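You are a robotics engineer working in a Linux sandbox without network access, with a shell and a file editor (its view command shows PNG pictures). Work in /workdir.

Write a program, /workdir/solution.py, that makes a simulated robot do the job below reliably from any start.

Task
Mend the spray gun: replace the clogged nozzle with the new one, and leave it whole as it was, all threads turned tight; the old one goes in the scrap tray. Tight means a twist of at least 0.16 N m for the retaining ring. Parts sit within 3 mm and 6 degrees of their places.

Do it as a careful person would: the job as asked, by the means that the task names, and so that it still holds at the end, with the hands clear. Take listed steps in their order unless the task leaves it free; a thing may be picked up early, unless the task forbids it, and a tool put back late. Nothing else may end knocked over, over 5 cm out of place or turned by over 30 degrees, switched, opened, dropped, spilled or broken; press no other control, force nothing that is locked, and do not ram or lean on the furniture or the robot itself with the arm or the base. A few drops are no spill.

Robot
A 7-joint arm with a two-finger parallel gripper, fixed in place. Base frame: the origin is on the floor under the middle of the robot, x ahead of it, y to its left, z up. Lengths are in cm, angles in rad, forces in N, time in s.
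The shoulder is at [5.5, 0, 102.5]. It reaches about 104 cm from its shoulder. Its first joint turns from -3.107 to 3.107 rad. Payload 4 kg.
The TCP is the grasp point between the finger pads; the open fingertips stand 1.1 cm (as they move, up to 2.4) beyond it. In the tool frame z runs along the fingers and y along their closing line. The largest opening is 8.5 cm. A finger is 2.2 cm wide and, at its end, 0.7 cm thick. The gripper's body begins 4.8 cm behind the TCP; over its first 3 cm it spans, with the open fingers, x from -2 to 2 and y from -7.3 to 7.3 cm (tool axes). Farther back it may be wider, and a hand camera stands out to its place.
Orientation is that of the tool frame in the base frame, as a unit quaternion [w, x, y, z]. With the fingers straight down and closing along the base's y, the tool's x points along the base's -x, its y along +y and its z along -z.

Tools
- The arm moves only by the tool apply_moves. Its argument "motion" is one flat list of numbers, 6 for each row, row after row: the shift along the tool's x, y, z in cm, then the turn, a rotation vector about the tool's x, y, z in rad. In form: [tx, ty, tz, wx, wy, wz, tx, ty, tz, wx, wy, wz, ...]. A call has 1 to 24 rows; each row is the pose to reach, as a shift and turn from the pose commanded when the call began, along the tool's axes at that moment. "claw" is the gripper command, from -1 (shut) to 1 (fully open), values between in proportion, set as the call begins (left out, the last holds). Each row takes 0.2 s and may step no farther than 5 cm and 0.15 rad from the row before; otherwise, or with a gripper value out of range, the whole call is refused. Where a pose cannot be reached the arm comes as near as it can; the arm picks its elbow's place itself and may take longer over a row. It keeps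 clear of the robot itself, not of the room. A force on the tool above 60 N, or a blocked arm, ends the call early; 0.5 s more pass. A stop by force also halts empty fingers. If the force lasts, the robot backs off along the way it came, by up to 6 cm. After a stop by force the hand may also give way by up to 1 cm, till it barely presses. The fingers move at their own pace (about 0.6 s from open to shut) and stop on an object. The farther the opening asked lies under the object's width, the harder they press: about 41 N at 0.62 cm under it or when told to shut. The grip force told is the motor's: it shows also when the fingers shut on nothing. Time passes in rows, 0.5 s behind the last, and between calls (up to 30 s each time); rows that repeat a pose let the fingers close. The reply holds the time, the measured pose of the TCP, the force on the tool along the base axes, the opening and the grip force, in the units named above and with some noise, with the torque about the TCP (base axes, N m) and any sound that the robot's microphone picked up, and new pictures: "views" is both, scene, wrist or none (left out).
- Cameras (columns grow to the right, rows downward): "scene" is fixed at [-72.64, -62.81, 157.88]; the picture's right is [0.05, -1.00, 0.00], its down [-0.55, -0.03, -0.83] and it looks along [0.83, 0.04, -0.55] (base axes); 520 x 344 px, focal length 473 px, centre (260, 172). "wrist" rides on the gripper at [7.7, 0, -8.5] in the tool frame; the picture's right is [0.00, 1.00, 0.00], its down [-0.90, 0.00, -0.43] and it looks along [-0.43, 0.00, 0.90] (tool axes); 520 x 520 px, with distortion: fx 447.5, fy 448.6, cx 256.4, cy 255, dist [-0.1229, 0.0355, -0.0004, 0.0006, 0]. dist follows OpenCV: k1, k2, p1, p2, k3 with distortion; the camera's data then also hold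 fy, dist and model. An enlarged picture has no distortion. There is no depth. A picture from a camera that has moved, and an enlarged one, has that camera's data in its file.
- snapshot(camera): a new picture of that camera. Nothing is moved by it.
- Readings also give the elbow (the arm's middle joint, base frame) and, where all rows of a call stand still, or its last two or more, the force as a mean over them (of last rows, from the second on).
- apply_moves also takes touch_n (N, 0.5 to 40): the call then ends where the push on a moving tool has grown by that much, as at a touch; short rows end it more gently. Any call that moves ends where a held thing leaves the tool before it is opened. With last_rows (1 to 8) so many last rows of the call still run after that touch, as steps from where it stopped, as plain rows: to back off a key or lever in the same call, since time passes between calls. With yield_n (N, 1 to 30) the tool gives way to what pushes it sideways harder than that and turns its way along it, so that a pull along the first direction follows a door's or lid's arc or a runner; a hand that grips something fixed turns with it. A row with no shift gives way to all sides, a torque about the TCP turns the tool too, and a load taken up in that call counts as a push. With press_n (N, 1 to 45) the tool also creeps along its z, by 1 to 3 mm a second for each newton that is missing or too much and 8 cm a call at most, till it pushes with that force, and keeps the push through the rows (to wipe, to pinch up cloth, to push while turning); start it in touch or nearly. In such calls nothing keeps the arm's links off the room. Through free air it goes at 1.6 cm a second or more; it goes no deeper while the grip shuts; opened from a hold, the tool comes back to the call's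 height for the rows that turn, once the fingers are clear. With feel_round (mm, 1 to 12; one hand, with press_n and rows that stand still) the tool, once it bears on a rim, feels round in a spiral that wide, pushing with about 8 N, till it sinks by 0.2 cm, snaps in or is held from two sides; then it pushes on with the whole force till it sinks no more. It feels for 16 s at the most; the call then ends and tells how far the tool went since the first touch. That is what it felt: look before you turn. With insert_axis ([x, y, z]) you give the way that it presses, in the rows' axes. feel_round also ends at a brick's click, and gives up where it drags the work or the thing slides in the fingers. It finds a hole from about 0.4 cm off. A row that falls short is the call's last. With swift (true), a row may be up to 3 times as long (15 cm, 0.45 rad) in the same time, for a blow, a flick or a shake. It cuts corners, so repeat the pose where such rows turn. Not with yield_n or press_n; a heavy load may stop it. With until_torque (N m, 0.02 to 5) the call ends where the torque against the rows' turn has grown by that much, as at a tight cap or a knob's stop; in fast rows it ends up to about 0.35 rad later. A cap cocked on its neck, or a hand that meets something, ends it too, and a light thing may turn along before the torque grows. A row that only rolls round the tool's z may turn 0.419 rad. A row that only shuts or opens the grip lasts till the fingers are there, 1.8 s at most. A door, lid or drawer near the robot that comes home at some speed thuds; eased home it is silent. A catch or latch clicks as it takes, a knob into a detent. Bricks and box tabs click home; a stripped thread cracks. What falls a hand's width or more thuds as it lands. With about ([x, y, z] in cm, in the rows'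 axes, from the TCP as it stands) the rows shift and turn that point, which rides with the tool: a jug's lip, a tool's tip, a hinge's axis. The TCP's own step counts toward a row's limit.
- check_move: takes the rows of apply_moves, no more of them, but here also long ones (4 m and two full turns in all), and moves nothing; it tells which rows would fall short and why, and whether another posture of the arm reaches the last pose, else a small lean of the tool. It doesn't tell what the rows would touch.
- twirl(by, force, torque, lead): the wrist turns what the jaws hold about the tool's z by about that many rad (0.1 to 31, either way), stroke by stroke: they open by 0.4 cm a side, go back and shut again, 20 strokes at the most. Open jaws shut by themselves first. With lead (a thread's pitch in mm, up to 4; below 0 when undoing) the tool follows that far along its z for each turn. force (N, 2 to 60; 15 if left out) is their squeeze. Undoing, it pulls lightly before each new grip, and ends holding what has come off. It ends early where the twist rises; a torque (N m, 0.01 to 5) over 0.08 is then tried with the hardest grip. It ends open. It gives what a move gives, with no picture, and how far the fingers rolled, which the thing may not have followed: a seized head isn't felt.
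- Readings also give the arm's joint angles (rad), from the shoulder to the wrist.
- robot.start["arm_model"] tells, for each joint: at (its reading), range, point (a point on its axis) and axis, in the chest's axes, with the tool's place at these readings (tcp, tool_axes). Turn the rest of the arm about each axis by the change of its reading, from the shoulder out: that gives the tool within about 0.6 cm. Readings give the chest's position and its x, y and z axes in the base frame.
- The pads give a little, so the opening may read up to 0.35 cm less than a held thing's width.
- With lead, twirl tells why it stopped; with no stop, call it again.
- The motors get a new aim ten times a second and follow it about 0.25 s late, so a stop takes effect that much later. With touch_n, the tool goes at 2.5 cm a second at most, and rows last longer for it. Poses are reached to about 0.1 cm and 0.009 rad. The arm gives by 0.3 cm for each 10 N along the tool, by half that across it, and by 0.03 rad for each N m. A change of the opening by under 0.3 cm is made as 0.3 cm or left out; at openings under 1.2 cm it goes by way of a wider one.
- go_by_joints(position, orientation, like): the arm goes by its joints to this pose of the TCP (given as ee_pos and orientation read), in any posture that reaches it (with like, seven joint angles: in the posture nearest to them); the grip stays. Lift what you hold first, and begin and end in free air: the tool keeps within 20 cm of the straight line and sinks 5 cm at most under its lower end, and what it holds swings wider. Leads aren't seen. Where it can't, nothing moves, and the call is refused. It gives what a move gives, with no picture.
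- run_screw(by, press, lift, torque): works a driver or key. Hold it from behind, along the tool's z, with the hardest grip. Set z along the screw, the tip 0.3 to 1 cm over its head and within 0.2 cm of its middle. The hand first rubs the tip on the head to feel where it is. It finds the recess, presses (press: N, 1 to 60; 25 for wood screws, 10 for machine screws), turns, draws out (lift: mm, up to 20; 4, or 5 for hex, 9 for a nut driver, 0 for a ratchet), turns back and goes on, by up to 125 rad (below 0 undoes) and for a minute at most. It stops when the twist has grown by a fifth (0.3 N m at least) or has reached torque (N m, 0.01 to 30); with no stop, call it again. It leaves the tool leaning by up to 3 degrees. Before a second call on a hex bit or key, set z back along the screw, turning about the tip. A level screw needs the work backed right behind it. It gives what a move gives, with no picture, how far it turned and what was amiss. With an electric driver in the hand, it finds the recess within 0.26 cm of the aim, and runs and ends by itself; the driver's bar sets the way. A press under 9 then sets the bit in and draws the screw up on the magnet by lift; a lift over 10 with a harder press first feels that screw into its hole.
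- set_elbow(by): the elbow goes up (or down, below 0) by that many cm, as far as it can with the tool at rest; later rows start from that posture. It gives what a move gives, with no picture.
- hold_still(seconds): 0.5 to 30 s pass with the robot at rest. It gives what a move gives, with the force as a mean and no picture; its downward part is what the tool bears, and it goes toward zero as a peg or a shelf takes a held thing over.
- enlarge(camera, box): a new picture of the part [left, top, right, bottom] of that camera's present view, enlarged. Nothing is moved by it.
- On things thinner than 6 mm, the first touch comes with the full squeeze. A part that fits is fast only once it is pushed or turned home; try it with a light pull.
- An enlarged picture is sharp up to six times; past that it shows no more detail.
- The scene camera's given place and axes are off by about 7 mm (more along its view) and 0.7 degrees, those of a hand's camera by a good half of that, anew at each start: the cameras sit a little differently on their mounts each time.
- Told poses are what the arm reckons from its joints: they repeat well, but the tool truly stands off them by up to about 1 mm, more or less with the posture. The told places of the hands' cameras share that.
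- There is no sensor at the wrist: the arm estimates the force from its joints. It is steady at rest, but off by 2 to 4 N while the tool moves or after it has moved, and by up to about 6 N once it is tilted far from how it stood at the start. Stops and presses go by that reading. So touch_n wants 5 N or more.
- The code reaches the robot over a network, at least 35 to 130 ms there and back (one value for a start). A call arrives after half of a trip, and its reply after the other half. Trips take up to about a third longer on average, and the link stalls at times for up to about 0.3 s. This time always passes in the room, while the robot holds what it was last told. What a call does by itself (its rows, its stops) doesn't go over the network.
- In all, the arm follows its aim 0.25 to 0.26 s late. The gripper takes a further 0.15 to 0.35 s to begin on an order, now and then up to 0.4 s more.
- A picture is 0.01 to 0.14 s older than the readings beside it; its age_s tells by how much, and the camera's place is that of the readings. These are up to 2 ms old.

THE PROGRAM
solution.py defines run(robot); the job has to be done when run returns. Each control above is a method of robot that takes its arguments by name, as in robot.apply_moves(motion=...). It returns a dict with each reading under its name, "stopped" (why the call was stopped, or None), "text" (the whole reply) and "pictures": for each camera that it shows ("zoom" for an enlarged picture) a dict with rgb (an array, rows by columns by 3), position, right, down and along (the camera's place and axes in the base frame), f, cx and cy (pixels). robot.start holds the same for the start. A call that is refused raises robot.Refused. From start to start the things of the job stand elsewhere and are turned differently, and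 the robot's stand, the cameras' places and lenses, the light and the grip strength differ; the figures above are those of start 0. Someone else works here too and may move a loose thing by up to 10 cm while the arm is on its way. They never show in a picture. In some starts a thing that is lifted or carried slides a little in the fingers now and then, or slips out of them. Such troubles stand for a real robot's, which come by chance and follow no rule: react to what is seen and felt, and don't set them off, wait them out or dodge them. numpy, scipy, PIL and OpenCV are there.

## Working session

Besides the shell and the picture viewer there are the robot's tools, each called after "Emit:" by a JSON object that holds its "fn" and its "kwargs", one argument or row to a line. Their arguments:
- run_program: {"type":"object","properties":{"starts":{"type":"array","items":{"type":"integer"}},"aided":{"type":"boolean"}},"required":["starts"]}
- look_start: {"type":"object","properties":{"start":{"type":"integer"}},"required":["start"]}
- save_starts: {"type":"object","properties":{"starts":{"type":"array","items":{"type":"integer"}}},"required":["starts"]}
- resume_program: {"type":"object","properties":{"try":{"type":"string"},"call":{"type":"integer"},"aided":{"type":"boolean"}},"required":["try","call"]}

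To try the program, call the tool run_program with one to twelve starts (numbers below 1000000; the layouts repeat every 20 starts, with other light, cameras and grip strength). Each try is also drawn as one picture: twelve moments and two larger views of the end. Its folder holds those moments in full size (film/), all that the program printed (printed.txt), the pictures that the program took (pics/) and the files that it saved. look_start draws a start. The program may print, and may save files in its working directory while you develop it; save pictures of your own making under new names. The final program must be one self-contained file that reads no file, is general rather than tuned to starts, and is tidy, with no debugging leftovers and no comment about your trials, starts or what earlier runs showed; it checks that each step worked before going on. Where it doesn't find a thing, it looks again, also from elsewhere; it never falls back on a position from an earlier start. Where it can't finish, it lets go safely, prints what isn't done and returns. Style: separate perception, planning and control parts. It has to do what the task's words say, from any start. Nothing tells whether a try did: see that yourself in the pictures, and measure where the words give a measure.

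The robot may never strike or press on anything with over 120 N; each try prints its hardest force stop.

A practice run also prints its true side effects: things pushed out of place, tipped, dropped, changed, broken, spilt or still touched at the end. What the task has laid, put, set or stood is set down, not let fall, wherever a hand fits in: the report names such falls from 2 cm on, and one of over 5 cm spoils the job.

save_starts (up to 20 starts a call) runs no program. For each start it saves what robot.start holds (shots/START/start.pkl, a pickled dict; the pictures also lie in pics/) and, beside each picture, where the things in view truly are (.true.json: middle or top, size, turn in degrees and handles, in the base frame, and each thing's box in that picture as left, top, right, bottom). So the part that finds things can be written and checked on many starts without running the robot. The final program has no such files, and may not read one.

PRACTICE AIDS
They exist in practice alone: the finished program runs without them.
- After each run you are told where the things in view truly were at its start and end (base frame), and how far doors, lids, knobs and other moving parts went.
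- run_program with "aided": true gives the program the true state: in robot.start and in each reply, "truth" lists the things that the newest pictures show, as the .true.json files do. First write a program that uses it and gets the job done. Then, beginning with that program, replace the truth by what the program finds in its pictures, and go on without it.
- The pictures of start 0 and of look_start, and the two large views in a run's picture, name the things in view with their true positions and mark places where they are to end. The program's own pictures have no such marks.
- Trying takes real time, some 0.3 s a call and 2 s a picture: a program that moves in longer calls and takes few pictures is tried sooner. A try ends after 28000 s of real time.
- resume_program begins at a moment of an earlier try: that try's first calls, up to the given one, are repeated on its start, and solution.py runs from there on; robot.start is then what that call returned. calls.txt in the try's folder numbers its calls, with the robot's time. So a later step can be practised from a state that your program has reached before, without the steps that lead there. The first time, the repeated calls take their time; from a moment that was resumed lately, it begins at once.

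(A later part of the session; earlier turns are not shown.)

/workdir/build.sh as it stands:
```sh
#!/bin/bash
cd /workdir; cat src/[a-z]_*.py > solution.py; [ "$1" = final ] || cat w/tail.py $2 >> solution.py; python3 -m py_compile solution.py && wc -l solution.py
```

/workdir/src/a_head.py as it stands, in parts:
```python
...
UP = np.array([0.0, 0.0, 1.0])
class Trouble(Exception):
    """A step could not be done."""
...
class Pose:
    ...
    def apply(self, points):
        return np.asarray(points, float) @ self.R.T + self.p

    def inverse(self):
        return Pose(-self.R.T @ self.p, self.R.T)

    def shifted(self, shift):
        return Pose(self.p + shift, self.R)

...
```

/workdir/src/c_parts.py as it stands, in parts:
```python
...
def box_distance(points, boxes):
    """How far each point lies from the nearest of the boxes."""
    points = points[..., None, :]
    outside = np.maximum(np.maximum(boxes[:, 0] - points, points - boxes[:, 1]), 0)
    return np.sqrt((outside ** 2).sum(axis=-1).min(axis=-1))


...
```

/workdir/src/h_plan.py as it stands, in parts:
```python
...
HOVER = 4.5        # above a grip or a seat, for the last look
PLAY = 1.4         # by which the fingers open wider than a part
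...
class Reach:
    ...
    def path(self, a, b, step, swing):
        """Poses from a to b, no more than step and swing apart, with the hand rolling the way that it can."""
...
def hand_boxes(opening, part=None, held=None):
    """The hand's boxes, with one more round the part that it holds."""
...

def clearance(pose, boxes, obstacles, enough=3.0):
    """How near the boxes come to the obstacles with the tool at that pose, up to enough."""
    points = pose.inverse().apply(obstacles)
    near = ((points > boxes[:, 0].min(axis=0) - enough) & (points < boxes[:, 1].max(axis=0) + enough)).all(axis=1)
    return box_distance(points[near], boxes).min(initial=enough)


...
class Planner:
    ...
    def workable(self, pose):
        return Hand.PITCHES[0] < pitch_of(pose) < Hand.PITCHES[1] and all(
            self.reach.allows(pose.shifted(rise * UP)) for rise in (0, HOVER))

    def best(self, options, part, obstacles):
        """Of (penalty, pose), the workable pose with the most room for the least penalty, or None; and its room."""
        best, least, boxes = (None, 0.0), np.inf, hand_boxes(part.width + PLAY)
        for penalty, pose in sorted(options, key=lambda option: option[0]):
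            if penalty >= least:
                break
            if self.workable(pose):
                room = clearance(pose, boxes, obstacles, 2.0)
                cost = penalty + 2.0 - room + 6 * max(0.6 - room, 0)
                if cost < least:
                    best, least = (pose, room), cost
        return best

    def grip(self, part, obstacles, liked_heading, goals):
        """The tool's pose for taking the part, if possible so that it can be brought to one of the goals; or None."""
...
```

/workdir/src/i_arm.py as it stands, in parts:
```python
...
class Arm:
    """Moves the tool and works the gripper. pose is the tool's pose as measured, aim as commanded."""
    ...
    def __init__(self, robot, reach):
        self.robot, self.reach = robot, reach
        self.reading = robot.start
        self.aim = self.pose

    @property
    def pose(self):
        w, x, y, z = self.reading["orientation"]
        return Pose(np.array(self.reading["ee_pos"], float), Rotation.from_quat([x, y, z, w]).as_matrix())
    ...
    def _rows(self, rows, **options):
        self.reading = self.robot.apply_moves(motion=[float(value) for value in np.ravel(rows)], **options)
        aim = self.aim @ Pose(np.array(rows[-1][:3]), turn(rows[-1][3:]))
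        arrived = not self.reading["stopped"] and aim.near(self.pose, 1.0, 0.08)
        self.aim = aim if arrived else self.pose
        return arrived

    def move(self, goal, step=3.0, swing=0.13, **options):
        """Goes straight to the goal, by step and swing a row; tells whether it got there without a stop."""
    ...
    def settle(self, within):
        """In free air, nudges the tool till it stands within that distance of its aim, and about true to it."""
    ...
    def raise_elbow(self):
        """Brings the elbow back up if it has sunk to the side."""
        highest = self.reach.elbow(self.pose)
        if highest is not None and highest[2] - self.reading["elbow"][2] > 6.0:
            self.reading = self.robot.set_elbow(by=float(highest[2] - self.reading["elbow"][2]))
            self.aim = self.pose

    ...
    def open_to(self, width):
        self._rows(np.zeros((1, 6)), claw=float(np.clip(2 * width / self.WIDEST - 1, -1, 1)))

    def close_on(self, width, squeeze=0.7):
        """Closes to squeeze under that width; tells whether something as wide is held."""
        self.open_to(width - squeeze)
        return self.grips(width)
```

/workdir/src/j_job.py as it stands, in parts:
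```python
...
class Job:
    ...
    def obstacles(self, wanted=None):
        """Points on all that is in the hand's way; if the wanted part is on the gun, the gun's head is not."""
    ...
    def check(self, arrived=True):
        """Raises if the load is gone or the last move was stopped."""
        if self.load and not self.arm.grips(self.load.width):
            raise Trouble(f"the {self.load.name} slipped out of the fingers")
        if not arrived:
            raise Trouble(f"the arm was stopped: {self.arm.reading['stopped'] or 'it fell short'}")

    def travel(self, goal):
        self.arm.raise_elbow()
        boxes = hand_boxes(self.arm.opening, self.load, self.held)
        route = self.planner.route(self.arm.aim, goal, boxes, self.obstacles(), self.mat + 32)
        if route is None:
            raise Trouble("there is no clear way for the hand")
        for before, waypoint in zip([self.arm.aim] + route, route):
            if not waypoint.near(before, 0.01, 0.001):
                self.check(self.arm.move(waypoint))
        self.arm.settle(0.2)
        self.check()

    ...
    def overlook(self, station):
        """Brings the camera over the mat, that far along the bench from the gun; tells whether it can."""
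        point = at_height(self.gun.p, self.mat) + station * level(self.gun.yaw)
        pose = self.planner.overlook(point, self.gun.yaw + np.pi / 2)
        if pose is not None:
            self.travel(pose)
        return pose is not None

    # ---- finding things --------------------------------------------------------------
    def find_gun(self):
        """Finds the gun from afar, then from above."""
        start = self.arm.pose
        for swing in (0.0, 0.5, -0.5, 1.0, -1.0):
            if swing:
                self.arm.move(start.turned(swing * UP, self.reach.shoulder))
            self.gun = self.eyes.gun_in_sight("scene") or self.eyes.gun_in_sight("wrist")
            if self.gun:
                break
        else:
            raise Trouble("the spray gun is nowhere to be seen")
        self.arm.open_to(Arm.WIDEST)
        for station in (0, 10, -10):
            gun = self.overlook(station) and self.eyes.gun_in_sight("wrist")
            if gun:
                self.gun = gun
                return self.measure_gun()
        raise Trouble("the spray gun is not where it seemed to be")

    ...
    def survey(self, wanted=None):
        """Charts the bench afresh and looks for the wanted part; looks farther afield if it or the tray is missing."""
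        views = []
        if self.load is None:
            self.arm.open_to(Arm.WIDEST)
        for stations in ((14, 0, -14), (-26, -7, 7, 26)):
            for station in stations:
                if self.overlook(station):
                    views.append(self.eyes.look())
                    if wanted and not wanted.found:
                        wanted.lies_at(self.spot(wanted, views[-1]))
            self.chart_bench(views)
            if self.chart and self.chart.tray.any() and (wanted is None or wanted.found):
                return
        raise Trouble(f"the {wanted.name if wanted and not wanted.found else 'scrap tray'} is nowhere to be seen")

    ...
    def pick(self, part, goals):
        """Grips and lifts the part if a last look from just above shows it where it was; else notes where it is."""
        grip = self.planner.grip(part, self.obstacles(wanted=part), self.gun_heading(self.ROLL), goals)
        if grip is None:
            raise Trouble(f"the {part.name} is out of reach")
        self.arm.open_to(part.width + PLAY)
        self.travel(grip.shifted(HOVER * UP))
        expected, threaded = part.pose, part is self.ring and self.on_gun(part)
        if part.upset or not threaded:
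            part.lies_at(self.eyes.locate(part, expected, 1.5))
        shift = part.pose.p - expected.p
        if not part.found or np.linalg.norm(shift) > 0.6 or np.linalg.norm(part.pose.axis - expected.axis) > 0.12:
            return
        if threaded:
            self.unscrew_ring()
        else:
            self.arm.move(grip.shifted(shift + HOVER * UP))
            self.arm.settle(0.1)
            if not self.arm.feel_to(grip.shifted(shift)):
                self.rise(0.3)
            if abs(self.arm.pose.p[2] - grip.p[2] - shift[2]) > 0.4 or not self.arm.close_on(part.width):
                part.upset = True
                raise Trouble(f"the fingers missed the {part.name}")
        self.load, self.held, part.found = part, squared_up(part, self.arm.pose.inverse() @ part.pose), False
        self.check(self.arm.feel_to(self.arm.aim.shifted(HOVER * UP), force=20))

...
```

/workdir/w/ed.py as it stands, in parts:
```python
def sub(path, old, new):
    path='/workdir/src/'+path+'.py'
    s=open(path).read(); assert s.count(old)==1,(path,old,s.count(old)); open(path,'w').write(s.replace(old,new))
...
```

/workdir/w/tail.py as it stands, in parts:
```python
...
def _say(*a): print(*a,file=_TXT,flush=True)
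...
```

View /workdir/runs/020_start0/film/10_545s.png

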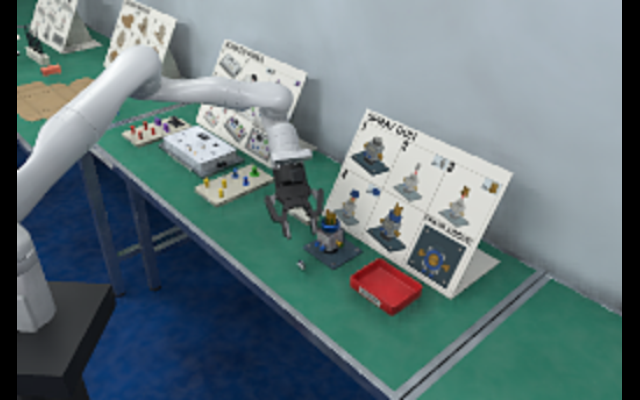

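```bash
cd /workdir; for d in runs/0*; do n=$(grep -c "held thing left" $d/trace.txt 2>/dev/null); [ -n "$n" ] && echo -n "$(basename $d):$n "; done; echo; grep -H "held thing left" runs/*/trace.txt | awk '{print $1,$3,$4,$5}' | cut -c1-140; grep -n "fell short\|out of reach" runs/020_start3/trace.txt runs/020_start3/printed.txt | cut -c1-400
```

```text
011_start1:0 012_start1:0 013_start0:0 013_start17:0 013_start19:1 013_start2:0 013_start3:1 013_start7:0 014_start10:0 014_start11:0 014_start12:0 014_start13:0 014_start14:0 014_start15:0 014_start16:0 014_start4:0 014_start5:0 014_start6:0 014_start8:0 014_start9:1 015_start0:0 015_start19:0 015_start3:0 015_start6:0 017_start0:0 017_start3:0 018_start0:1 018_start3:2 019_start0:1 019_start3:1 020_start0:1 020_start3:0 020_start6:0 
runs/013_start19/trace.txt:143 pick/lift apply_moves 11
runs/013_start3/trace.txt:85 pick/lift apply_moves 11
runs/014_start9/trace.txt:112 carry/pick/lift apply_moves 11
runs/018_start0/trace.txt:332 carry/take/park/set_down/lower apply_moves 9
runs/018_start3/trace.txt:323 carry/take/pick apply_moves 11
runs/018_start3/trace.txt:364 carry/take/pick apply_moves 11
runs/019_start0/trace.txt:81 carry/take/pick apply_moves 11
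runs/019_start3/trace.txt:36 travel apply_moves 12
runs/020_start0/trace.txt:82 carry/take/pick apply_moves 11
runs/020_start3/trace.txt:371:167 t=305.0 carry/take/pick/travel apply_moves 20  [24.85, -30.6, 81.09] [-0.5, -0.5, 1.8] 0.24 2.99 0.1  [('out of reach, approached as far as the arm can', 'row 17 (row 17: joint 4 at its end (1 is at the shoulder); short by 0.2 cm and 0.105 rad)')]
runs/020_start3/trace.txt:431:198 t=362.9 carry/take/pick/travel set_elbow  {'by': 14.17} [19.58, -36.62, 81.58] [-0.7, 2.2, 2.8] -0.08 3.02 0.1  [('out of reach, approached as far as the arm can', 'row 1')]
runs/020_start3/printed.txt:4:Mishap: the arm was stopped: it fell short.
```

```bash
cd /workdir; for a in "013_start19 143" "013_start3 85" "014_start9 112"; do set -- $a; echo == $1; awk -v n=$2 '{ if ($1 ~ /^[0-9]+$/) c=$1 } c>=n-3 && c<=n+8' runs/$1/trace.txt | grep -v settle | cut -c1-200 | head -30; done; sed -n 360,374p runs/020_start3/trace.txt | cut -c1-200; sed -n 426,434p runs/020_start3/trace.txt | cut -c1-200
```

```text
== 013_start19
140 t=266.8 pick apply_moves 2  [29.38, -44.5, 81.72] [1.8, 1.7, -0.8] 0.0 4.04 0.0  
141 t=269.6 pick apply_moves 11 {'touch_n': 7.0} [29.47, -44.54, 77.11] [-0.2, -0.1, -1.0] -0.06 4.04 0.0  
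142 t=271.6 pick apply_moves 1 {'claw': -0.54} [29.46, -44.54, 77.14] [0.6, 0.0, -0.8] -0.1 2.6 28.9  
143 t=273.2 pick/lift apply_moves 11 {'touch_n': 20} [29.4, -44.48, 79.83] [0.5, 0.5, -0.7] -0.15 1.52 0.1 stopped in row 7: the held thing left the tool; the commanded pose is now the measured one [(
== 013_start3
82 t=163.2 pick apply_moves 2  [30.4, -40.26, 90.28] [-0.3, -0.2, 0.8] 0.1 4.07 0.1  
83 t=166.0 pick apply_moves 11 {'touch_n': 7.0} [30.33, -40.28, 85.74] [-0.5, 1.0, 2.0] 0.19 4.07 0.0  
84 t=167.7 pick apply_moves 1 {'claw': -0.54} [30.34, -40.29, 85.75] [-0.6, 0.9, 2.1] 0.18 2.63 38.7  
85 t=170.2 pick/lift apply_moves 11 {'touch_n': 20} [30.31, -40.29, 90.19] [0.1, 1.4, 0.1] -0.06 1.91 0.0 stopped in row 10: the held thing left the tool; the commanded pose is now the measured one [(
== 014_start9
109 t=214.0 carry/pick apply_moves 2  [26.93, -50.53, 89.86] [-1.3, -1.8, 0.8] 0.14 3.04 0.0  
110 t=216.8 carry/pick apply_moves 11 {'touch_n': 7.0} [26.85, -50.54, 85.3] [-0.3, -0.3, 1.4] 0.19 3.04 0.1  
111 t=217.9 carry/pick apply_moves 1 {'claw': -0.79} [26.94, -50.53, 85.34] [1.4, -0.6, 0.5] 0.13 1.61 23.3  
112 t=219.8 carry/pick/lift apply_moves 11 {'touch_n': 20} [26.87, -50.47, 88.51] [0.0, -0.5, 2.2] 0.0 0.85 0.0 stopped in row 8: the held thing left the tool; the commanded pose is now the measured o
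113 t=221.1 carry/pick apply_moves 1 {'claw': -0.29} [26.87, -50.48, 88.52] [0.2, -0.6, 2.3] 0.01 3.04 0.1  
114 t=222.1 carry/pick/travel apply_moves 2  [26.95, -50.57, 89.81] [-1.2, -1.2, 1.8] 0.03 3.04 0.1  
115 t= carry/pick/standing/zoom enlarge  {'camera': 'wrist', 'box': [176, 200, 330, 354]} None None 0 None None  [('3.34 times; it has an f, cx and cy of its own', '')]
        truth new nozzle [20.5, -43.2, 75.7] 173.0 0
        truth air cap [14.8, -49.9, 75.8] -79.0 0
        truth retaining ring [32.8, -39.9, 74.8] -152.0 0
        truth clogged nozzle [26.9, -50.9, 83.2] -135.0 0
     FIT ['NOZZLE'] 0.87 p=[26.78, -50.89, 81.34] axis=[0.0, -0.004, 1.0] yaw=0.0
116 t=223.2 carry/pick apply_moves 2  [26.95, -50.57, 89.82] [-1.2, -1.2, 1.9] 0.03 3.04 0.1  
117 t=226.0 carry/pick apply_moves 11 {'touch_n': 7.0} [26.9, -50.53, 85.3] [0.3, -1.8, 2.1] 0.24 3.04 0.0  
118 t=227.8 carry/pick apply_moves 1 {'claw': -0.79} [26.93, -50.52, 85.32] [-0.1, -1.9, 1.7] 0.17 1.61 38.8  
119 t=230.5 carry/pick/lift apply_moves 11 {'touch_n': 20} [26.97, -50.51, 89.84] [0.7, -0.5, 0.2] -0.17 1.61 38.8  
120 t=232.6 carry/set_down/hold_over/travel apply_moves 7  [16.05, -61.72, 82.71] [-0.6, -0.6, 1.9] 0.02 1.61 39.1  
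        truth new nozzle [25.3, -30.3, 79.5] 110.0 89
        truth air cap [30.4, -40.3, 84.4] -135.0 0
        truth retaining ring [30.4, -40.3, 82.5] -135.0 0
     GROUND True
161 t=289.9 carry/take/park/set_down/lower apply_moves 9 {'touch_n': 7.0} [25.19, -30.31, 77.83] [0.5, 0.6, 1.2] 0.1 1.55 29.6  
162 t=291.3 carry/take/park/set_down/lower apply_moves 4 {'touch_n': 7.0} [25.15, -30.3, 77.23] [-0.8, 0.0, 1.0] 0.09 1.55 29.2  
163 t=294.3 carry/take/park/set_down/lower apply_moves 12 {'touch_n': 7.0} [25.17, -30.3, 76.56] [-0.8, 0.2, 1.4] 0.27 1.55 29.3 stopped in row 12: the force on the tool changed by as much as was aske
     LOWER new nozzle -0.18
164 t=295.5 carry/take/park/set_down/release apply_moves 1 {'claw': -0.29} [25.17, -30.3, 76.56] [-0.6, 0.1, 0.7] 0.26 2.99 0.0  
165 t=297.1 carry/take/park/set_down/release/rise apply_moves 5  [25.19, -30.3, 81.02] [-1.5, -0.1, -0.5] 0.02 2.99 0.1  
166 t=297.9 carry/take/pick apply_moves 1 {'claw': -0.29} [25.18, -30.28, 81.0] [-1.5, -0.1, -0.6] 0.02 2.99 0.1  
167 t=305.0 carry/take/pick/travel apply_moves 20  [24.85, -30.6, 81.09] [-0.5, -0.5, 1.8] 0.24 2.99 0.1  [('out of reach, approached as far as the arm can', 'row 17 (row 17: joint 4 at its end (1 is 
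168 t=306.2 carry/back_off apply_moves 1 {'claw': 0.2} [24.85, -30.6, 81.09] [-0.5, -0.5, 1.8] 0.26 5.11 0.1  
169 t=309.0 carry/back_off apply_moves 11 {'touch_n': 20} [24.81, -30.63, 85.58] [0.1, -0.9, 2.4] 0.07 5.11 0.1  
170 t=310.2 carry/survey apply_moves 1 {'claw': 1.0} [24.81, -30.63, 85.58] [0.2, -0.9, 2.3] 0.07 8.53 0.2  
194 t=357.1 carry/take/park/set_down/lower apply_moves 12 {'touch_n': 7.0} [19.52, -36.6, 77.08] [-1.3, 2.3, 4.5] 0.07 1.55 25.3 stopped in row 8: the force on the tool changed by as much as was asked
     LOWER new nozzle 0.09
195 t=358.3 carry/take/park/set_down/release apply_moves 1 {'claw': -0.29} [19.52, -36.6, 77.08] [-0.8, 2.2, 3.9] 0.06 3.02 0.0  
196 t=359.9 carry/take/park/set_down/release/rise apply_moves 5  [19.59, -36.59, 81.6] [-1.2, 2.5, 1.7] -0.18 3.02 0.1  
197 t=361.2 carry/take/pick apply_moves 1 {'claw': -0.29} [19.59, -36.58, 81.58] [-1.2, 2.5, 1.7] -0.18 3.02 0.0  
198 t=362.9 carry/take/pick/travel set_elbow  {'by': 14.17} [19.58, -36.62, 81.58] [-0.7, 2.2, 2.8] -0.08 3.02 0.1  [('out of reach, approached as far as the arm can', 'row 1')]
199 t=365.1 carry/take/pick/travel apply_moves 8  [21.0, -36.31, 82.37] [-0.6, 0.1, 2.0] 0.06 3.02 0.1  
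200 t= carry/take/pick/locate/zoom enlarge  {'camera': 'wrist', 'box': [182, 165, 344, 327]} None None 0 None None  [('3.18 times; it has an f, cx and cy of its own', '')]
        truth new nozzle [21.3, -36.2, 75.7] -94.0 0
```

```bash
cd /workdir/w; cat ed.py; cp -r ../src src_old2; cat > e1.py <<'E'
from ed import *
sub('h_plan', '''        """Of (penalty, pose), the workable pose with the most room for the least penalty, or None; and its room."""
        best, least, boxes = (None, 0.0), np.inf, hand_boxes(part.width + PLAY)
        for penalty, pose in sorted(options, key=lambda option: option[0]):
            if penalty >= least:
                break
            if self.workable(pose):
                room = clearance(pose, boxes, obstacles, 2.0)
                cost = penalty + 2.0 - room + 6 * max(0.6 - room, 0)
                if cost < least:
''', '''        """Of (penalty, pose), the workable pose with the most room for the least penalty, or None; and its room.

        The room is that of the whole way down to the pose.
        """
        best, least, boxes = (None, 0.0), np.inf, hand_boxes(part.width + PLAY)
        for penalty, pose in sorted(options, key=lambda option: option[0]):
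            if penalty >= least:
                break
            if self.workable(pose):
                room = clearance(pose, boxes, obstacles, 2.0, np.arange(0, 10, 1.5))
                cost = penalty + 2.0 - room + 6 * max(0.6 - room, 0)
                if cost < least and room > 0.15:
''')
sub('h_plan', '''def clearance(pose, boxes, obstacles, enough=3.0):
    """How near the boxes come to the obstacles with the tool at that pose, up to enough."""
    points = pose.inverse().apply(obstacles)
    near = ((points > boxes[:, 0].min(axis=0) - enough) & (points < boxes[:, 1].max(axis=0) + enough)).all(axis=1)
    return box_distance(points[near], boxes).min(initial=enough)
''', '''def clearance(pose, boxes, obstacles, enough, rises=(0.0,)):
    """How near the boxes come to the obstacles with the tool at these heights over that pose, up to enough."""
    for rise in rises:
        points = pose.shifted(rise * UP).inverse().apply(obstacles)
        near = ((points > boxes[:, 0].min(axis=0) - enough) & (points < boxes[:, 1].max(axis=0) + enough)).all(axis=1)
        enough = box_distance(points[near], boxes).min(initial=enough)
    return enough
''')
sub('j_job', '''    def travel(self, goal):
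        self.arm.raise_elbow()
        boxes = hand_boxes(self.arm.opening, self.load, self.held)
        route = self.planner.route(self.arm.aim, goal, boxes, self.obstacles(), self.mat + 32)
        if route is None:
            raise Trouble("there is no clear way for the hand")
        for before, waypoint in zip([self.arm.aim] + route, route):
            if not waypoint.near(before, 0.01, 0.001):
                self.check(self.arm.move(waypoint))
        self.arm.settle(0.2)
''', '''    def travel(self, goal, opening=None):
        """Goes over the obstacles to the goal; an empty hand takes that opening once it is up."""
        arm = self.arm
        arm.raise_elbow()
        opening = arm.opening if self.load or opening is None else opening
        boxes = np.concatenate([hand_boxes(arm.opening, self.load, self.held), hand_boxes(opening)])
        route = self.planner.route(arm.aim, goal, boxes, self.obstacles(), self.mat + 32)
        if route is None:
            raise Trouble("there is no clear way for the hand")
        for before, waypoint in zip([arm.aim] + route, route):
            if not waypoint.near(before, 0.01, 0.001):
                self.check(arm.move(waypoint))
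            if abs(opening - arm.opening) > 0.3:
                arm.open_to(opening)
        arm.settle(0.2)
''')
sub('j_job', '''        if pose is not None:
            self.travel(pose)
        return pose is not None
''', '''        if pose is not None:
            self.travel(pose, Arm.WIDEST)
        return pose is not None
''')
sub('j_job', '''        self.arm.open_to(Arm.WIDEST)
        for station in (0, 10, -10):''', '''        for station in (0, 10, -10):''')
sub('j_job', '''        views = []
        if self.load is None:
            self.arm.open_to(Arm.WIDEST)
''', '''        views = []
''')
sub('j_job', '''        self.arm.open_to(part.width + PLAY)
        self.travel(grip.shifted(HOVER * UP))
        expected, threaded''', '''        self.travel(grip.shifted(HOVER * UP), part.width + PLAY)
        expected, threaded''')
sub('j_job', '''        if self.load is None:
            self.arm.open_to(self.arm.opening + PLAY + 0.7)
        self.arm.feel_to''', '''        if self.load is None and self.arm.closed:
            self.arm.open_to(self.arm.opening + PLAY + 0.7)
        self.arm.feel_to''')
sub('i_arm', '''        self.aim = self.pose

    @property
    def pose(self):''', '''        self.aim = self.pose
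        self.closed = False    # whether the fingers were last told to grip

    @property
    def pose(self):''')
sub('i_arm', '''        self._rows(np.zeros((1, 6)), claw=float(np.clip(2 * width / self.WIDEST - 1, -1, 1)))
''', '''        self._rows(np.zeros((1, 6)), claw=float(np.clip(2 * width / self.WIDEST - 1, -1, 1)))
        self.closed = False
''')
sub('i_arm', '''        self.open_to(width - squeeze)
''', '''        self.open_to(width - squeeze)
        self.closed = True
''')
E
python3 e1.py; cd ..; git status 2>/dev/null | head -2; grep -n "clearance(" src/*.py
```

```text
def sub(path, old, new):
    path='/workdir/src/'+path+'.py'
    s=open(path).read(); assert s.count(old)==1,(path,old,s.count(old)); open(path,'w').write(s.replace(old,new))
def between(path, a, b, new):
    path='/workdir/src/'+path+'.py'
    s=open(path).read(); i=s.index(a); j=s.index(b,i) if b else len(s); open(path,'w').write(s[:i]+new+s[j:])
src/h_plan.py:82:def clearance(pose, boxes, obstacles, enough, rises=(0.0,)):
src/h_plan.py:149:                room = clearance(pose, boxes, obstacles, 2.0, np.arange(0, 10, 1.5))
src/h_plan.py:199:                room = clearance(pose, boxes, obstacles, room)
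```

```bash
cd /workdir; cat > w/x_drop.py <<'E'
# fault injection: each carry loses its load once, at the lift or on the way
_WHERE = "lift"
_S = {}
def _drop(job, label, then=None):
    arm, part = job.arm, job.load
    _say('#### DROPPED', part.name, label, np.round(arm.pose.p, 1)); print('inject', part.name, label, end=' | ')
    _S['armed'] = None
    if then is None:
        arm.open_to(part.width + 0.35)
    else:
        arm.move(then, claw=2 * (part.width + 0.35) / 8.5 - 1)
    arm.close_on(part.width)
_carry0 = Job.carry
def _carry(self, part, deliver, goals=()):
    rng = _S.setdefault('rng', np.random.default_rng(int(abs(self.gun.p[0]) * 1000)))
    _S['armed'] = _WHERE if _WHERE != 'mix' else rng.choice(['lift', 'way'])
    t = self.arm.reading['time']
    out = _carry0(self, part, deliver, goals)
    print('ok', round(self.arm.reading['time'] - t))
    return out
Job.carry = _carry
_init0 = Job.__init__
def _init(self, robot):
    _init0(self, robot); _S['job'] = self
Job.__init__ = _init
_feel0 = Arm.feel_to
def _feel(self, goal, step=0.5, force=7.0):
    job = _S['job']
    if _S.get('armed') == 'lift' and force == 20 and job.load:
        h = _S['rng'].uniform(1.0, 4.5)
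        _feel0(self, self.aim.shifted(h * UP), step, force)
        _drop(job, f'lift{h:.1f}')
        return False
    return _feel0(self, goal, step, force)
Arm.feel_to = _feel
_move0 = Arm.move
def _move(self, goal, step=3.0, swing=0.13, **o):
    job = _S['job']
    if _S.get('armed') == 'way' and job.load and not o and np.linalg.norm((goal.p - self.aim.p)[:2]) > 3:
        poses = self.reach.path(self.aim, goal, step, swing)
        k = int(_S['rng'].integers(0, len(poses)))
        _S['armed'] = None
        if k: _move0(self, poses[k - 1], step, swing)
        _drop(job, f'way{k}/{len(poses)}', poses[min(k + 2, len(poses) - 1)])
        return False
    return _move0(self, goal, step, swing, **o)
Arm.move = _move
E
./build.sh dev w/x_drop.py
```

```text
1617 solution.py
```

Emit:
{"fn": "run_program", "kwargs": {
  "starts": [0,1,2,3,4,5],
  "aided": true
}}

```text
start 0: the program ran to its end; ended at 662 s after 363 calls; force stops 0; side effects: none; picture: runs/021_start0/film.png
truly, at the start (base frame, cm): new nozzle middle [39.1, -49.7, 75.7], turned 118.0 degrees; air cap middle [30.4, -61.5, 84.4], turned -135.0 degrees; retaining ring middle [30.4, -61.5, 82.5], turned -135.0 degrees; scrap tray top [17.7, -74.2, 74.4], turned -135.0 degrees
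truly, at the end (base frame, cm): new nozzle middle [30.4, -61.6, 83.2], turned 71.0 degrees; air cap middle [30.4, -61.6, 84.4], turned -135.0 degrees; retaining ring middle [30.4, -61.5, 82.5], turned -102.0 degrees; clogged nozzle middle [19.4, -72.7, 76.1], turned -143.0 degrees; scrap tray top [17.7, -74.2, 74.4], turned -135.0 degrees; leaflet middle [37.4, -80.5, 87.3], turned -135.0 degrees; scrap tray middle [17.7, -74.2, 75.5], turned -135.0 degrees; masking cap middle [50.8, -31.2, 76.6], turned -135.0 degrees; medium masking plug middle [57.9, -36.8, 76.1], turned -135.0 degrees
inject retaining ring lift2.4 | Mishap: the retaining ring slipped out of the fingers.
ok 172
inject air cap lift2.4 | Mishap: the air cap slipped out of the fingers.
ok 66
inject clogged nozzle lift2.5 | Mishap: the clogged nozzle slipped out of the fingers.
ok 60
inject new nozzle lift1.7 | Mishap: the new nozzle slipped out of the fingers.
Mishap: the new nozzle slipped out of the fingers.
ok 83
inject air cap lift4.4 | Mishap: the air cap slipped out of the fingers.
ok 61
inject retaining ring lift1.8 | Mishap: the retaining ring slipped out of the fingers.
ok 172
Done: the gun has its new nozzle and is tight; the clogged nozzle is in the scrap tray.

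start 1: the program ran to its end; ended at 619 s after 339 calls; force stops 0; side effects: none; picture: runs/021_start1/film.png
truly, at the start (base frame, cm): new nozzle middle [18.3, -46.1, 75.7], turned -67.0 degrees; air cap middle [23.3, -54.5, 84.4], turned -135.0 degrees; retaining ring middle [23.3, -54.5, 82.5], turned -135.0 degrees; scrap tray top [10.6, -67.2, 74.4], turned -135.0 degrees; masking cap middle [43.8, -24.1, 76.6], turned -135.0 degrees; masking cap middle [48.8, -24.1, 76.6], turned -135.0 degrees; masking cap middle [48.9, -19.0, 76.6], turned -135.0 degrees; medium masking plug middle [50.8, -29.8, 76.1], turned -135.0 degrees; medium masking plug middle [54.5, -26.1, 76.1], turned -135.0 degrees; large masking plug middle [56.2, -31.5, 76.1], turned -135.0 degrees
truly, at the end (base frame, cm): new nozzle middle [23.3, -54.5, 83.2], turned -113.0 degrees; air cap middle [23.4, -54.5, 84.4], turned -134.0 degrees; retaining ring middle [23.3, -54.5, 82.5], turned -84.0 degrees; clogged nozzle middle [14.2, -65.5, 75.2], turned -98.0 degrees; scrap tray top [10.6, -67.2, 74.4], turned -135.0 degrees; leaflet middle [28.8, -73.6, 87.3], turned -138.0 degrees; scrap tray middle [10.6, -67.2, 75.5], turned -135.0 degrees; masking cap middle [43.8, -24.1, 76.6], turned -135.0 degrees; medium masking plug middle [50.8, -29.8, 76.1], turned -135.0 degrees; masking cap middle [48.8, -24.1, 76.6], turned -135.0 degrees
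inject retaining ring lift4.4 | Mishap: the retaining ring slipped out of the fingers.
ok 159
inject air cap lift1.2 | Mishap: the arm was stopped: it fell short.
ok 52
inject clogged nozzle lift2.9 | Mishap: the clogged nozzle slipped out of the fingers.
ok 70
inject new nozzle lift3.4 | Mishap: the new nozzle slipped out of the fingers.
ok 59
inject air cap lift2.7 | Mishap: the air cap slipped out of the fingers.
ok 67
inject retaining ring lift2.5 | Mishap: the retaining ring slipped out of the fingers.
ok 163
Done: the gun has its new nozzle and is tight; the clogged nozzle is in the scrap tray.

start 2: the program ran to its end; ended at 731 s after 411 calls; force stops 0; side effects: none; picture: runs/021_start2/film.png
truly, at the start (base frame, cm): new nozzle middle [34.4, -54.5, 75.7], turned -167.0 degrees; air cap middle [23.3, -54.5, 84.4], turned -135.0 degrees; retaining ring middle [23.3, -54.5, 82.5], turned -135.0 degrees; scrap tray top [10.6, -67.2, 74.4], turned -135.0 degrees; scrap tray middle [10.6, -67.2, 75.5], turned -135.0 degrees; masking cap middle [43.8, -24.1, 76.6], turned -135.0 degrees
truly, at the end (base frame, cm): new nozzle middle [23.3, -54.5, 83.2], turned -144.0 degrees; air cap middle [23.4, -54.4, 84.4], turned -135.0 degrees; retaining ring middle [23.3, -54.5, 82.5], turned -106.0 degrees; clogged nozzle middle [12.3, -65.5, 76.1], turned -148.0 degrees; scrap tray top [10.6, -67.2, 74.4], turned -135.0 degrees; leaflet middle [37.1, -72.4, 87.3], turned -137.0 degrees; scrap tray middle [10.6, -67.2, 75.5], turned -135.0 degrees; masking cap middle [43.8, -24.1, 76.6], turned -135.0 degrees; medium masking plug middle [50.8, -29.8, 76.1], turned -135.0 degrees; masking cap middle [48.8, -24.1, 76.6], turned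 -135.0 degrees
inject retaining ring lift3.5 | Mishap: the retaining ring slipped out of the fingers.
ok 178
inject air cap lift3.2 | Mishap: the air cap slipped out of the fingers.
ok 69
inject clogged nozzle lift1.5 | Mishap: the clogged nozzle slipped out of the fingers.
ok 63
inject new nozzle lift1.7 | Mishap: the new nozzle slipped out of the fingers.
ok 66
inject air cap lift3.8 | Mishap: the air cap slipped out of the fingers.
ok 66
inject retaining ring lift1.4 | Mishap: the retaining ring slipped out of the fingers.
ok 238
Done: the gun has its new nozzle and is tight; the clogged nozzle is in the scrap tray.

start 3: the program ran to its end; ended at 691 s after 398 calls; force stops 0; side effects: none; picture: runs/021_start3/film.png
truly, at the start (base frame, cm): new nozzle middle [26.1, -33.0, 75.7], turned 165.0 degrees; air cap middle [30.4, -40.3, 84.4], turned -135.0 degrees; retaining ring middle [30.4, -40.3, 82.5], turned -135.0 degrees; scrap tray top [17.7, -53.0, 74.4], turned -135.0 degrees; scrap tray middle [17.7, -53.0, 75.5], turned -135.0 degrees; leaflet middle [39.3, -61.9, 87.3], turned -129.0 degrees
truly, at the end (base frame, cm): new nozzle middle [30.4, -40.3, 83.2], turned 110.0 degrees; air cap middle [30.4, -40.3, 84.4], turned -136.0 degrees; retaining ring middle [30.4, -40.3, 82.5], turned 178.0 degrees; clogged nozzle middle [19.4, -52.3, 76.1], turned -84.0 degrees; scrap tray top [17.7, -53.0, 74.4], turned -135.0 degrees; leaflet middle [39.3, -61.9, 87.3], turned -129.0 degrees; scrap tray middle [17.7, -53.0, 75.5], turned -135.0 degrees
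inject retaining ring lift2.7 | Mishap: the retaining ring slipped out of the fingers.
ok 156
inject air cap lift3.5 | Mishap: the air cap slipped out of the fingers.
ok 66
inject clogged nozzle lift2.3 | Mishap: the clogged nozzle slipped out of the fingers.
ok 64
inject new nozzle lift2.1 | Mishap: the new nozzle slipped out of the fingers.
ok 58
inject air cap lift3.1 | Mishap: the air cap slipped out of the fingers.
ok 63
inject retaining ring lift2.4 | Mishap: the retaining ring slipped out of the fingers.
ok 230
Done: the gun has its new nozzle and is tight; the clogged nozzle is in the scrap tray.

start 4: the program ran to its end; ended at 837 s after 440 calls; force stops 0; side effects: none; picture: runs/021_start4/film.png
truly, at the start (base frame, cm): new nozzle middle [30.5, -51.9, 75.7], turned -157.0 degrees; air cap middle [19.8, -50.9, 84.4], turned -135.0 degrees; retaining ring middle [19.8, -50.9, 82.5], turned -135.0 degrees; scrap tray top [7.1, -63.6, 74.4], turned -135.0 degrees; medium masking plug middle [47.3, -26.2, 76.1], turned -135.0 degrees; masking cap middle [45.3, -20.5, 76.6], turned -135.0 degrees; medium masking plug middle [51.0, -22.6, 76.1], turned -135.0 degrees; large masking plug middle [52.7, -27.9, 76.1], turned -135.0 degrees; masking cap middle [40.2, -20.6, 76.6], turned -135.0 degrees; masking cap middle [45.3, -15.5, 76.6], turned -135.0 degrees; leaflet middle [80.2, -23.6, 87.3], turned -135.0 degrees
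truly, at the end (base frame, cm): new nozzle middle [19.8, -51.0, 83.2], turned -103.0 degrees; air cap middle [19.8, -50.9, 84.4], turned -135.0 degrees; retaining ring middle [19.8, -50.9, 82.5], turned -15.0 degrees; clogged nozzle middle [8.8, -62.0, 76.1], turned -148.0 degrees; scrap tray top [7.1, -63.7, 74.4], turned -135.0 degrees; leaflet middle [36.4, -68.1, 87.3], turned -135.0 degrees; scrap tray middle [7.1, -63.7, 75.5], turned -135.0 degrees; masking cap middle [40.2, -20.6, 76.6], turned -135.0 degrees; medium masking plug middle [47.3, -26.2, 76.1], turned -135.0 degrees; masking cap middle [45.3, -20.5, 76.6], turned -135.0 degrees
inject retaining ring lift1.6 | Mishap: the retaining ring slipped out of the fingers.
ok 285
inject air cap lift3.1 | Mishap: the air cap slipped out of the fingers.
ok 70
inject clogged nozzle lift2.3 | Mishap: the clogged nozzle slipped out of the fingers.
ok 62
inject new nozzle lift1.3 | Mishap: the new nozzle slipped out of the fingers.
ok 70
inject air cap lift4.3 | Mishap: the air cap slipped out of the fingers.
ok 64
inject retaining ring lift3.9 | Mishap: the retaining ring slipped out of the fingers.
ok 233
Done: the gun has its new nozzle and is tight; the clogged nozzle is in the scrap tray.

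start 5: the program ran to its end; ended at 447 s after 240 calls; force stops 0; side effects: none; picture: runs/021_start5/film.png
truly, at the start (base frame, cm): new nozzle middle [40.7, -35.0, 75.7], turned -88.0 degrees; air cap middle [33.9, -50.9, 84.4], turned -135.0 degrees; retaining ring middle [33.9, -50.9, 82.5], turned -135.0 degrees; scrap tray top [21.2, -63.6, 74.4], turned -135.0 degrees; masking cap middle [54.4, -20.6, 76.6], turned -135.0 degrees; leaflet middle [51.9, -59.8, 87.3], turned -136.0 degrees; masking cap middle [59.4, -20.5, 76.6], turned -135.0 degrees; medium masking plug middle [61.4, -26.2, 76.1], turned -135.0 degrees; masking cap middle [59.5, -15.5, 76.6], turned -135.0 degrees
truly, at the end (base frame, cm): new nozzle middle [39.5, -38.0, 75.7], turned -94.0 degrees; air cap middle [39.9, -43.0, 75.8], turned 11.0 degrees; retaining ring middle [26.9, -43.0, 74.8], turned 18.0 degrees; clogged nozzle middle [23.0, -62.0, 76.1], turned -165.0 degrees; scrap tray top [21.2, -63.7, 74.4], turned -135.0 degrees; scrap tray middle [21.2, -63.7, 75.5], turned -135.0 degrees; leaflet middle [51.9, -59.8, 87.3], turned -136.0 degrees
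inject retaining ring lift3.6 | Mishap: the retaining ring slipped out of the fingers.
ok 169
inject air cap lift3.3 | Mishap: the air cap slipped out of the fingers.
ok 72
inject clogged nozzle lift2.9 | Mishap: the clogged nozzle slipped out of the fingers.
ok 62
inject new nozzle lift2.4 | Mishap: the new nozzle slipped out of the fingers.
Mishap: the new nozzle slipped out of the fingers.
Mishap: the new nozzle is out of reach.
Mishap: the new nozzle is out of reach.
Mishap: the new nozzle is out of reach.
Stopped: the new nozzle could not be brought to its place. Not done: fit the new nozzle; put the air cap back and tighten the ring.
```

```bash
cd /workdir; python3 w/brief.py '021_*' | cut -c1-700; grep -n "DROPPED" runs/021_start5/trace.txt runs/021_start4/trace.txt; awk '/DROPPED new/{f=1} f' runs/021_start5/trace.txt | grep -v "settle\|truth [a-mo-z]" | cut -c1-200 | head -70
```

```text
021_start0 R?0.5@89 R?0.57@89 N?0.29@172 N?0.39@172 N?0.29@207 N?0.31@207 DROP@211 N?0.28@223 N?0.3@223 N(+0.03,-0.03) C(-0.04,-0.08,45.0) ret:1.63 T0.45 H?0.56@362 H(+0.01,-0.03,44.7) | looks 24 calls 363
021_start1 R?0.52@83 R?0.58@83 slid-air N?0.26@157 N?0.27@157 N?0.4@157 N?0.3@159 N?0.41@159 N?0.4@165 N?0.4@166 N?0.41@167 clo:0.47 N?0.28@200 N?0.33@200 N(-0.02,-0.05) C(+0.01,-0.07,45.7) T0.61 H(-0.09,+0.01,46.8) | looks 21 calls 339
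021_start2 R?0.52@89 R?0.54@89 N?0.32@170 N?0.33@170 N?0.25@209 N?0.27@209 N(+0.02,-0.08) C(+0.04,+0.05,44.4) t t t T0.44 H(+0.00,+0.01,45.2) | looks 21 calls 411
021_start3 R?0.55@83 N?0.34@163 N?0.44@163 N?0.34@202 N?0.31@202 slid-new new:-0.29 N(+0.03,-0.05) C(-0.04,+0.05,44.4) t t t T0.63 H(-0.03,+0.01,44.9) | looks 21 calls 398
021_start4 R?0.55@125 slid-ret N?0.16@216 N?0.43@216 N?0.31@255 N?0.32@255 N(+0.00,-0.06) C(+0.01,-0.05,45.4) R?0.08@334 R?0.09@340 t t T0.63 H(+0.00,+0.00,45.3) | looks 24 calls 440
021_start5 R?0.55@89 R?0.5@89 N?0.35@173 N?0.42@173 N?0.28@210 N?0.36@210 DROP@215 | looks 24 calls 240
runs/021_start5/trace.txt:139:#### DROPPED retaining ring lift3.6 [ 34.  -50.8  88.7]
runs/021_start5/trace.txt:216:#### DROPPED air cap lift3.3 [ 34.  -50.8  89.1]
runs/021_start5/trace.txt:292:#### DROPPED clogged nozzle lift2.9 [ 34.1 -50.8  88.1]
runs/021_start5/trace.txt:367:#### DROPPED new nozzle lift2.4 [ 40.8 -35.   80.2]
runs/021_start4/trace.txt:175:#### DROPPED retaining ring lift1.6 [ 19.8 -50.7  87.3]
runs/021_start4/trace.txt:269:#### DROPPED air cap lift3.1 [ 19.8 -50.8  89. ]
runs/021_start4/trace.txt:343:#### DROPPED clogged nozzle lift2.3 [ 19.9 -50.7  87.7]
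runs/021_start4/trace.txt:418:#### DROPPED new nozzle lift1.3 [ 30.6 -51.9  79.2]
runs/021_start4/trace.txt:495:#### DROPPED air cap lift4.3 [ 25.9 -41.   81.6]
runs/021_start4/trace.txt:567:#### DROPPED retaining ring lift3.9 [ 12.9 -42.8  80.5]
#### DROPPED new nozzle lift2.4 [ 40.8 -35.   80.2]
197 t=361.1 fit_new_nozzle/carry/take/pick apply_moves 1 {'claw': -0.54} [40.78, -34.96, 80.19] [1.0, -0.6, -0.7] -0.25 1.96 0.2  
198 t=362.3 fit_new_nozzle/carry/take/pick apply_moves 1 {'claw': -0.79} [40.78, -34.96, 80.19] [1.0, -0.6, -0.7] -0.27 0.91 0.1  
199 t=363.4 fit_new_nozzle/carry/back_off apply_moves 1 {'claw': -0.29} [40.78, -34.96, 80.19] [1.0, -0.7, -0.8] -0.27 3.04 0.1  
200 t=366.2 fit_new_nozzle/carry/back_off apply_moves 11 {'touch_n': 20} [40.77, -35.04, 84.74] [0.7, -0.1, 0.4] -0.15 3.04 0.1  
201 t=367.6 fit_new_nozzle/carry/survey/overlook/travel apply_moves 1 {'claw': 1.0} [40.77, -35.03, 84.71] [0.6, 0.0, 0.5] -0.15 8.51 0.1  
202 t=370.8 fit_new_nozzle/carry/survey/overlook/travel apply_moves 13  [41.67, -38.85, 102.02] [0.1, -0.5, 0.3] -0.2 8.51 0.1  
203 t= fit_new_nozzle/carry/survey/look snapshot  {'camera': 'wrist'} None None 0 None None  [('taken', '')]
        truth new nozzle [40.8, -35.0, 75.7] -101.0 0
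204 t=372.7 fit_new_nozzle/carry/survey/overlook/travel apply_moves 6  [31.59, -48.61, 101.94] [0.4, -0.8, 1.3] -0.22 8.51 0.0  
205 t= fit_new_nozzle/carry/survey/look snapshot  {'camera': 'wrist'} None None 0 None None  [('taken', '')]
        truth new nozzle [40.8, -35.0, 75.7] -101.0 0
206 t=374.6 fit_new_nozzle/carry/survey/overlook/travel apply_moves 6  [21.56, -58.45, 101.89] [1.7, -0.1, 1.1] -0.27 8.51 0.1  
207 t= fit_new_nozzle/carry/survey/look snapshot  {'camera': 'wrist'} None None 0 None None  [('taken', '')]
        truth new nozzle [40.8, -35.0, 75.7] -101.0 0
208 t=376.9 fit_new_nozzle/carry/take/pick/travel apply_moves 1 {'claw': -0.29} [21.59, -58.42, 101.91] [1.7, -0.2, 1.2] -0.26 3.0 0.1  
209 t=380.2 fit_new_nozzle/carry/take/pick/travel apply_moves 14  [40.82, -35.01, 82.3] [0.6, 0.1, 0.8] -0.18 3.0 0.0  
210 t= fit_new_nozzle/carry/take/pick/locate/zoom enlarge  {'camera': 'wrist', 'box': [128, 146, 359, 376]} None None 0 None None  [('2.21 times; it has an f, cx and cy of its own', '')]
        truth new nozzle [40.8, -35.0, 75.7] -101.0 0
     FIT ['NOZZLE'] 0.79 p=[40.83, -34.98, 73.92] axis=[-0.0, -0.001, 1.0] yaw=0.0
     FIT ['NOZZLE'] 0.28 p=[38.78, -31.57, 74.77] axis=[0.951, -0.308, -0.024] yaw=75.8
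     FIT ['NOZZLE'] 0.36 p=[40.76, -32.28, 75.44] axis=[-0.953, 0.272, 0.131] yaw=53.6
211 t=383.4 fit_new_nozzle/carry/take/pick apply_moves 2  [40.81, -35.04, 82.32] [0.6, 0.1, 0.9] -0.17 3.0 0.1  
212 t=386.2 fit_new_nozzle/carry/take/pick apply_moves 11 {'touch_n': 7.0} [40.81, -34.96, 77.72] [0.7, -0.2, 1.2] -0.03 3.0 0.1  
213 t=387.9 fit_new_nozzle/carry/take/pick apply_moves 1 {'claw': -0.79} [40.81, -34.95, 77.74] [0.6, -0.1, 1.2] -0.02 1.6 21.1  
214 t=390.7 fit_new_nozzle/carry/take/pick apply_moves 11 {'touch_n': 20} [40.86, -35.02, 82.31] [0.9, 0.0, -0.3] -0.34 1.6 20.8  
215 t=391.9 fit_new_nozzle/carry/fit/seat/hold_over/travel apply_moves 8  [37.59, -42.36, 85.64] [0.3, -0.2, 1.0] -0.17 0.87 0.0 stopped in row 4: the held thing left the tool; the commanded pose is n
216 t=393.3 fit_new_nozzle/carry/back_off apply_moves 1 {'claw': -0.3} [37.59, -42.35, 85.64] [0.2, -0.1, 1.1] -0.19 2.96 0.0  
217 t=396.1 fit_new_nozzle/carry/back_off apply_moves 11 {'touch_n': 20} [37.59, -42.43, 90.15] [0.4, 0.5, 0.3] -0.31 2.96 0.1  
218 t=397.7 fit_new_nozzle/carry/survey/overlook/travel apply_moves 1 {'claw': 1.0} [37.57, -42.39, 90.16] [0.3, 0.1, -0.3] -0.14 8.51 0.1  
219 t=400.9 fit_new_nozzle/carry/survey/overlook/travel apply_moves 13  [41.65, -38.84, 101.97] [0.6, -1.3, 1.2] -0.23 8.51 0.1  
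220 t= fit_new_nozzle/carry/survey/look snapshot  {'camera': 'wrist'} None None 0 None None  [('taken', '')]
        truth new nozzle [39.5, -38.0, 75.7] -94.0 0
221 t=402.7 fit_new_nozzle/carry/survey/overlook/travel apply_moves 6  [31.62, -48.56, 101.93] [1.5, 0.1, 1.7] -0.23 8.51 0.0  
222 t= fit_new_nozzle/carry/survey/look snapshot  {'camera': 'wrist'} None None 0 None None  [('taken', '')]
        truth new nozzle [39.5, -38.0, 75.7] -94.0 0
223 t=404.6 fit_new_nozzle/carry/survey/overlook/travel apply_moves 6  [21.61, -58.36, 101.88] [0.7, 0.7, 0.7] -0.13 8.51 0.2  
224 t= fit_new_nozzle/carry/survey/look snapshot  {'camera': 'wrist'} None None 0 None None  [('taken', '')]
        truth new nozzle [39.5, -38.0, 75.7] -94.0 0
225 t=412.6 fit_new_nozzle/carry/back_off apply_moves 11 {'touch_n': 20} [21.63, -58.3, 106.47] [0.5, -0.6, 0.4] -0.29 8.51 0.0  
226 t=415.4 fit_new_nozzle/carry/survey/overlook/travel apply_moves 11  [41.66, -38.71, 101.95] [0.2, -1.1, 2.1] -0.22 8.51 0.0  
227 t= fit_new_nozzle/carry/survey/look snapshot  {'camera': 'wrist'} None None 0 None None  [('taken', '')]
        truth new nozzle [39.5, -38.0, 75.7] -94.0 0
228 t=417.3 fit_new_nozzle/carry/survey/overlook/travel apply_moves 6  [31.62, -48.56, 101.97] [0.6, -0.1, 1.3] -0.36 8.51 0.0  
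229 t= fit_new_nozzle/carry/survey/look snapshot  {'camera': 'wrist'} None None 0 None None  [('taken', '')]
        truth new nozzle [39.5, -38.0, 75.7] -94.0 0
230 t=419.2 fit_new_nozzle/carry/survey/overlook/travel apply_moves 6  [21.59, -58.37, 101.89] [1.0, -0.2, 1.5] -0.31 8.51 0.0  
231 t= fit_new_nozzle/carry/survey/look snapshot  {'camera': 'wrist'} None None 0 None None  [('taken', '')]
        truth new nozzle [39.5, -38.0, 75.7] -94.0 0
232 t=427.3 fit_new_nozzle/carry/back_off apply_moves 11 {'touch_n': 20} [21.65, -58.31, 106.44] [0.4, -0.7, 0.2] -0.19 8.51 0.0  
233 t=430.3 fit_new_nozzle/carry/survey/overlook/travel apply_moves 11  [41.69, -38.69, 101.92] [0.1, -1.2, 1.7] -0.18 8.51 0.0  
234 t= fit_new_nozzle/carry/survey/look snapshot  {'camera': 'wrist'} None None 0 None None  [('taken', '')]
        truth new nozzle [39.5, -38.0, 75.7] -94.0 0
235 t=432.2 fit_new_nozzle/carry/survey/overlook/travel apply_moves 6  [31.6, -48.54, 101.94] [1.3, -0.7, 2.0] -0.22 8.51 0.0  
236 t= fit_new_nozzle/carry/survey/look snapshot  {'camera': 'wrist'} None None 0 None None  [('taken', '')]
        truth new nozzle [39.5, -38.0, 75.7] -94.0 0
237 t=434.1 fit_new_nozzle/carry/survey/overlook/travel apply_moves 6  [21.64, -58.36, 101.88] [0.0, -1.1, 1.3] -0.08 8.51 0.1  
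238 t= fit_new_nozzle/carry/survey/look snapshot  {'camera': 'wrist'} None None 0 None None  [('taken', '')]
        truth new nozzle [39.5, -38.0, 75.7] -94.0 0
239 t=442.1 let_go/back_off apply_moves 11 {'touch_n': 20} [21.62, -58.32, 106.43] [1.3, -0.3, 0.3] -0.42 8.51 0.1  
240 t=446.7 let_go apply_moves 20 {'touch_n': 20} [21.62, -58.3, 115.45] [0.2, -0.7, 1.1] -0.29 8.51 0.1  
```

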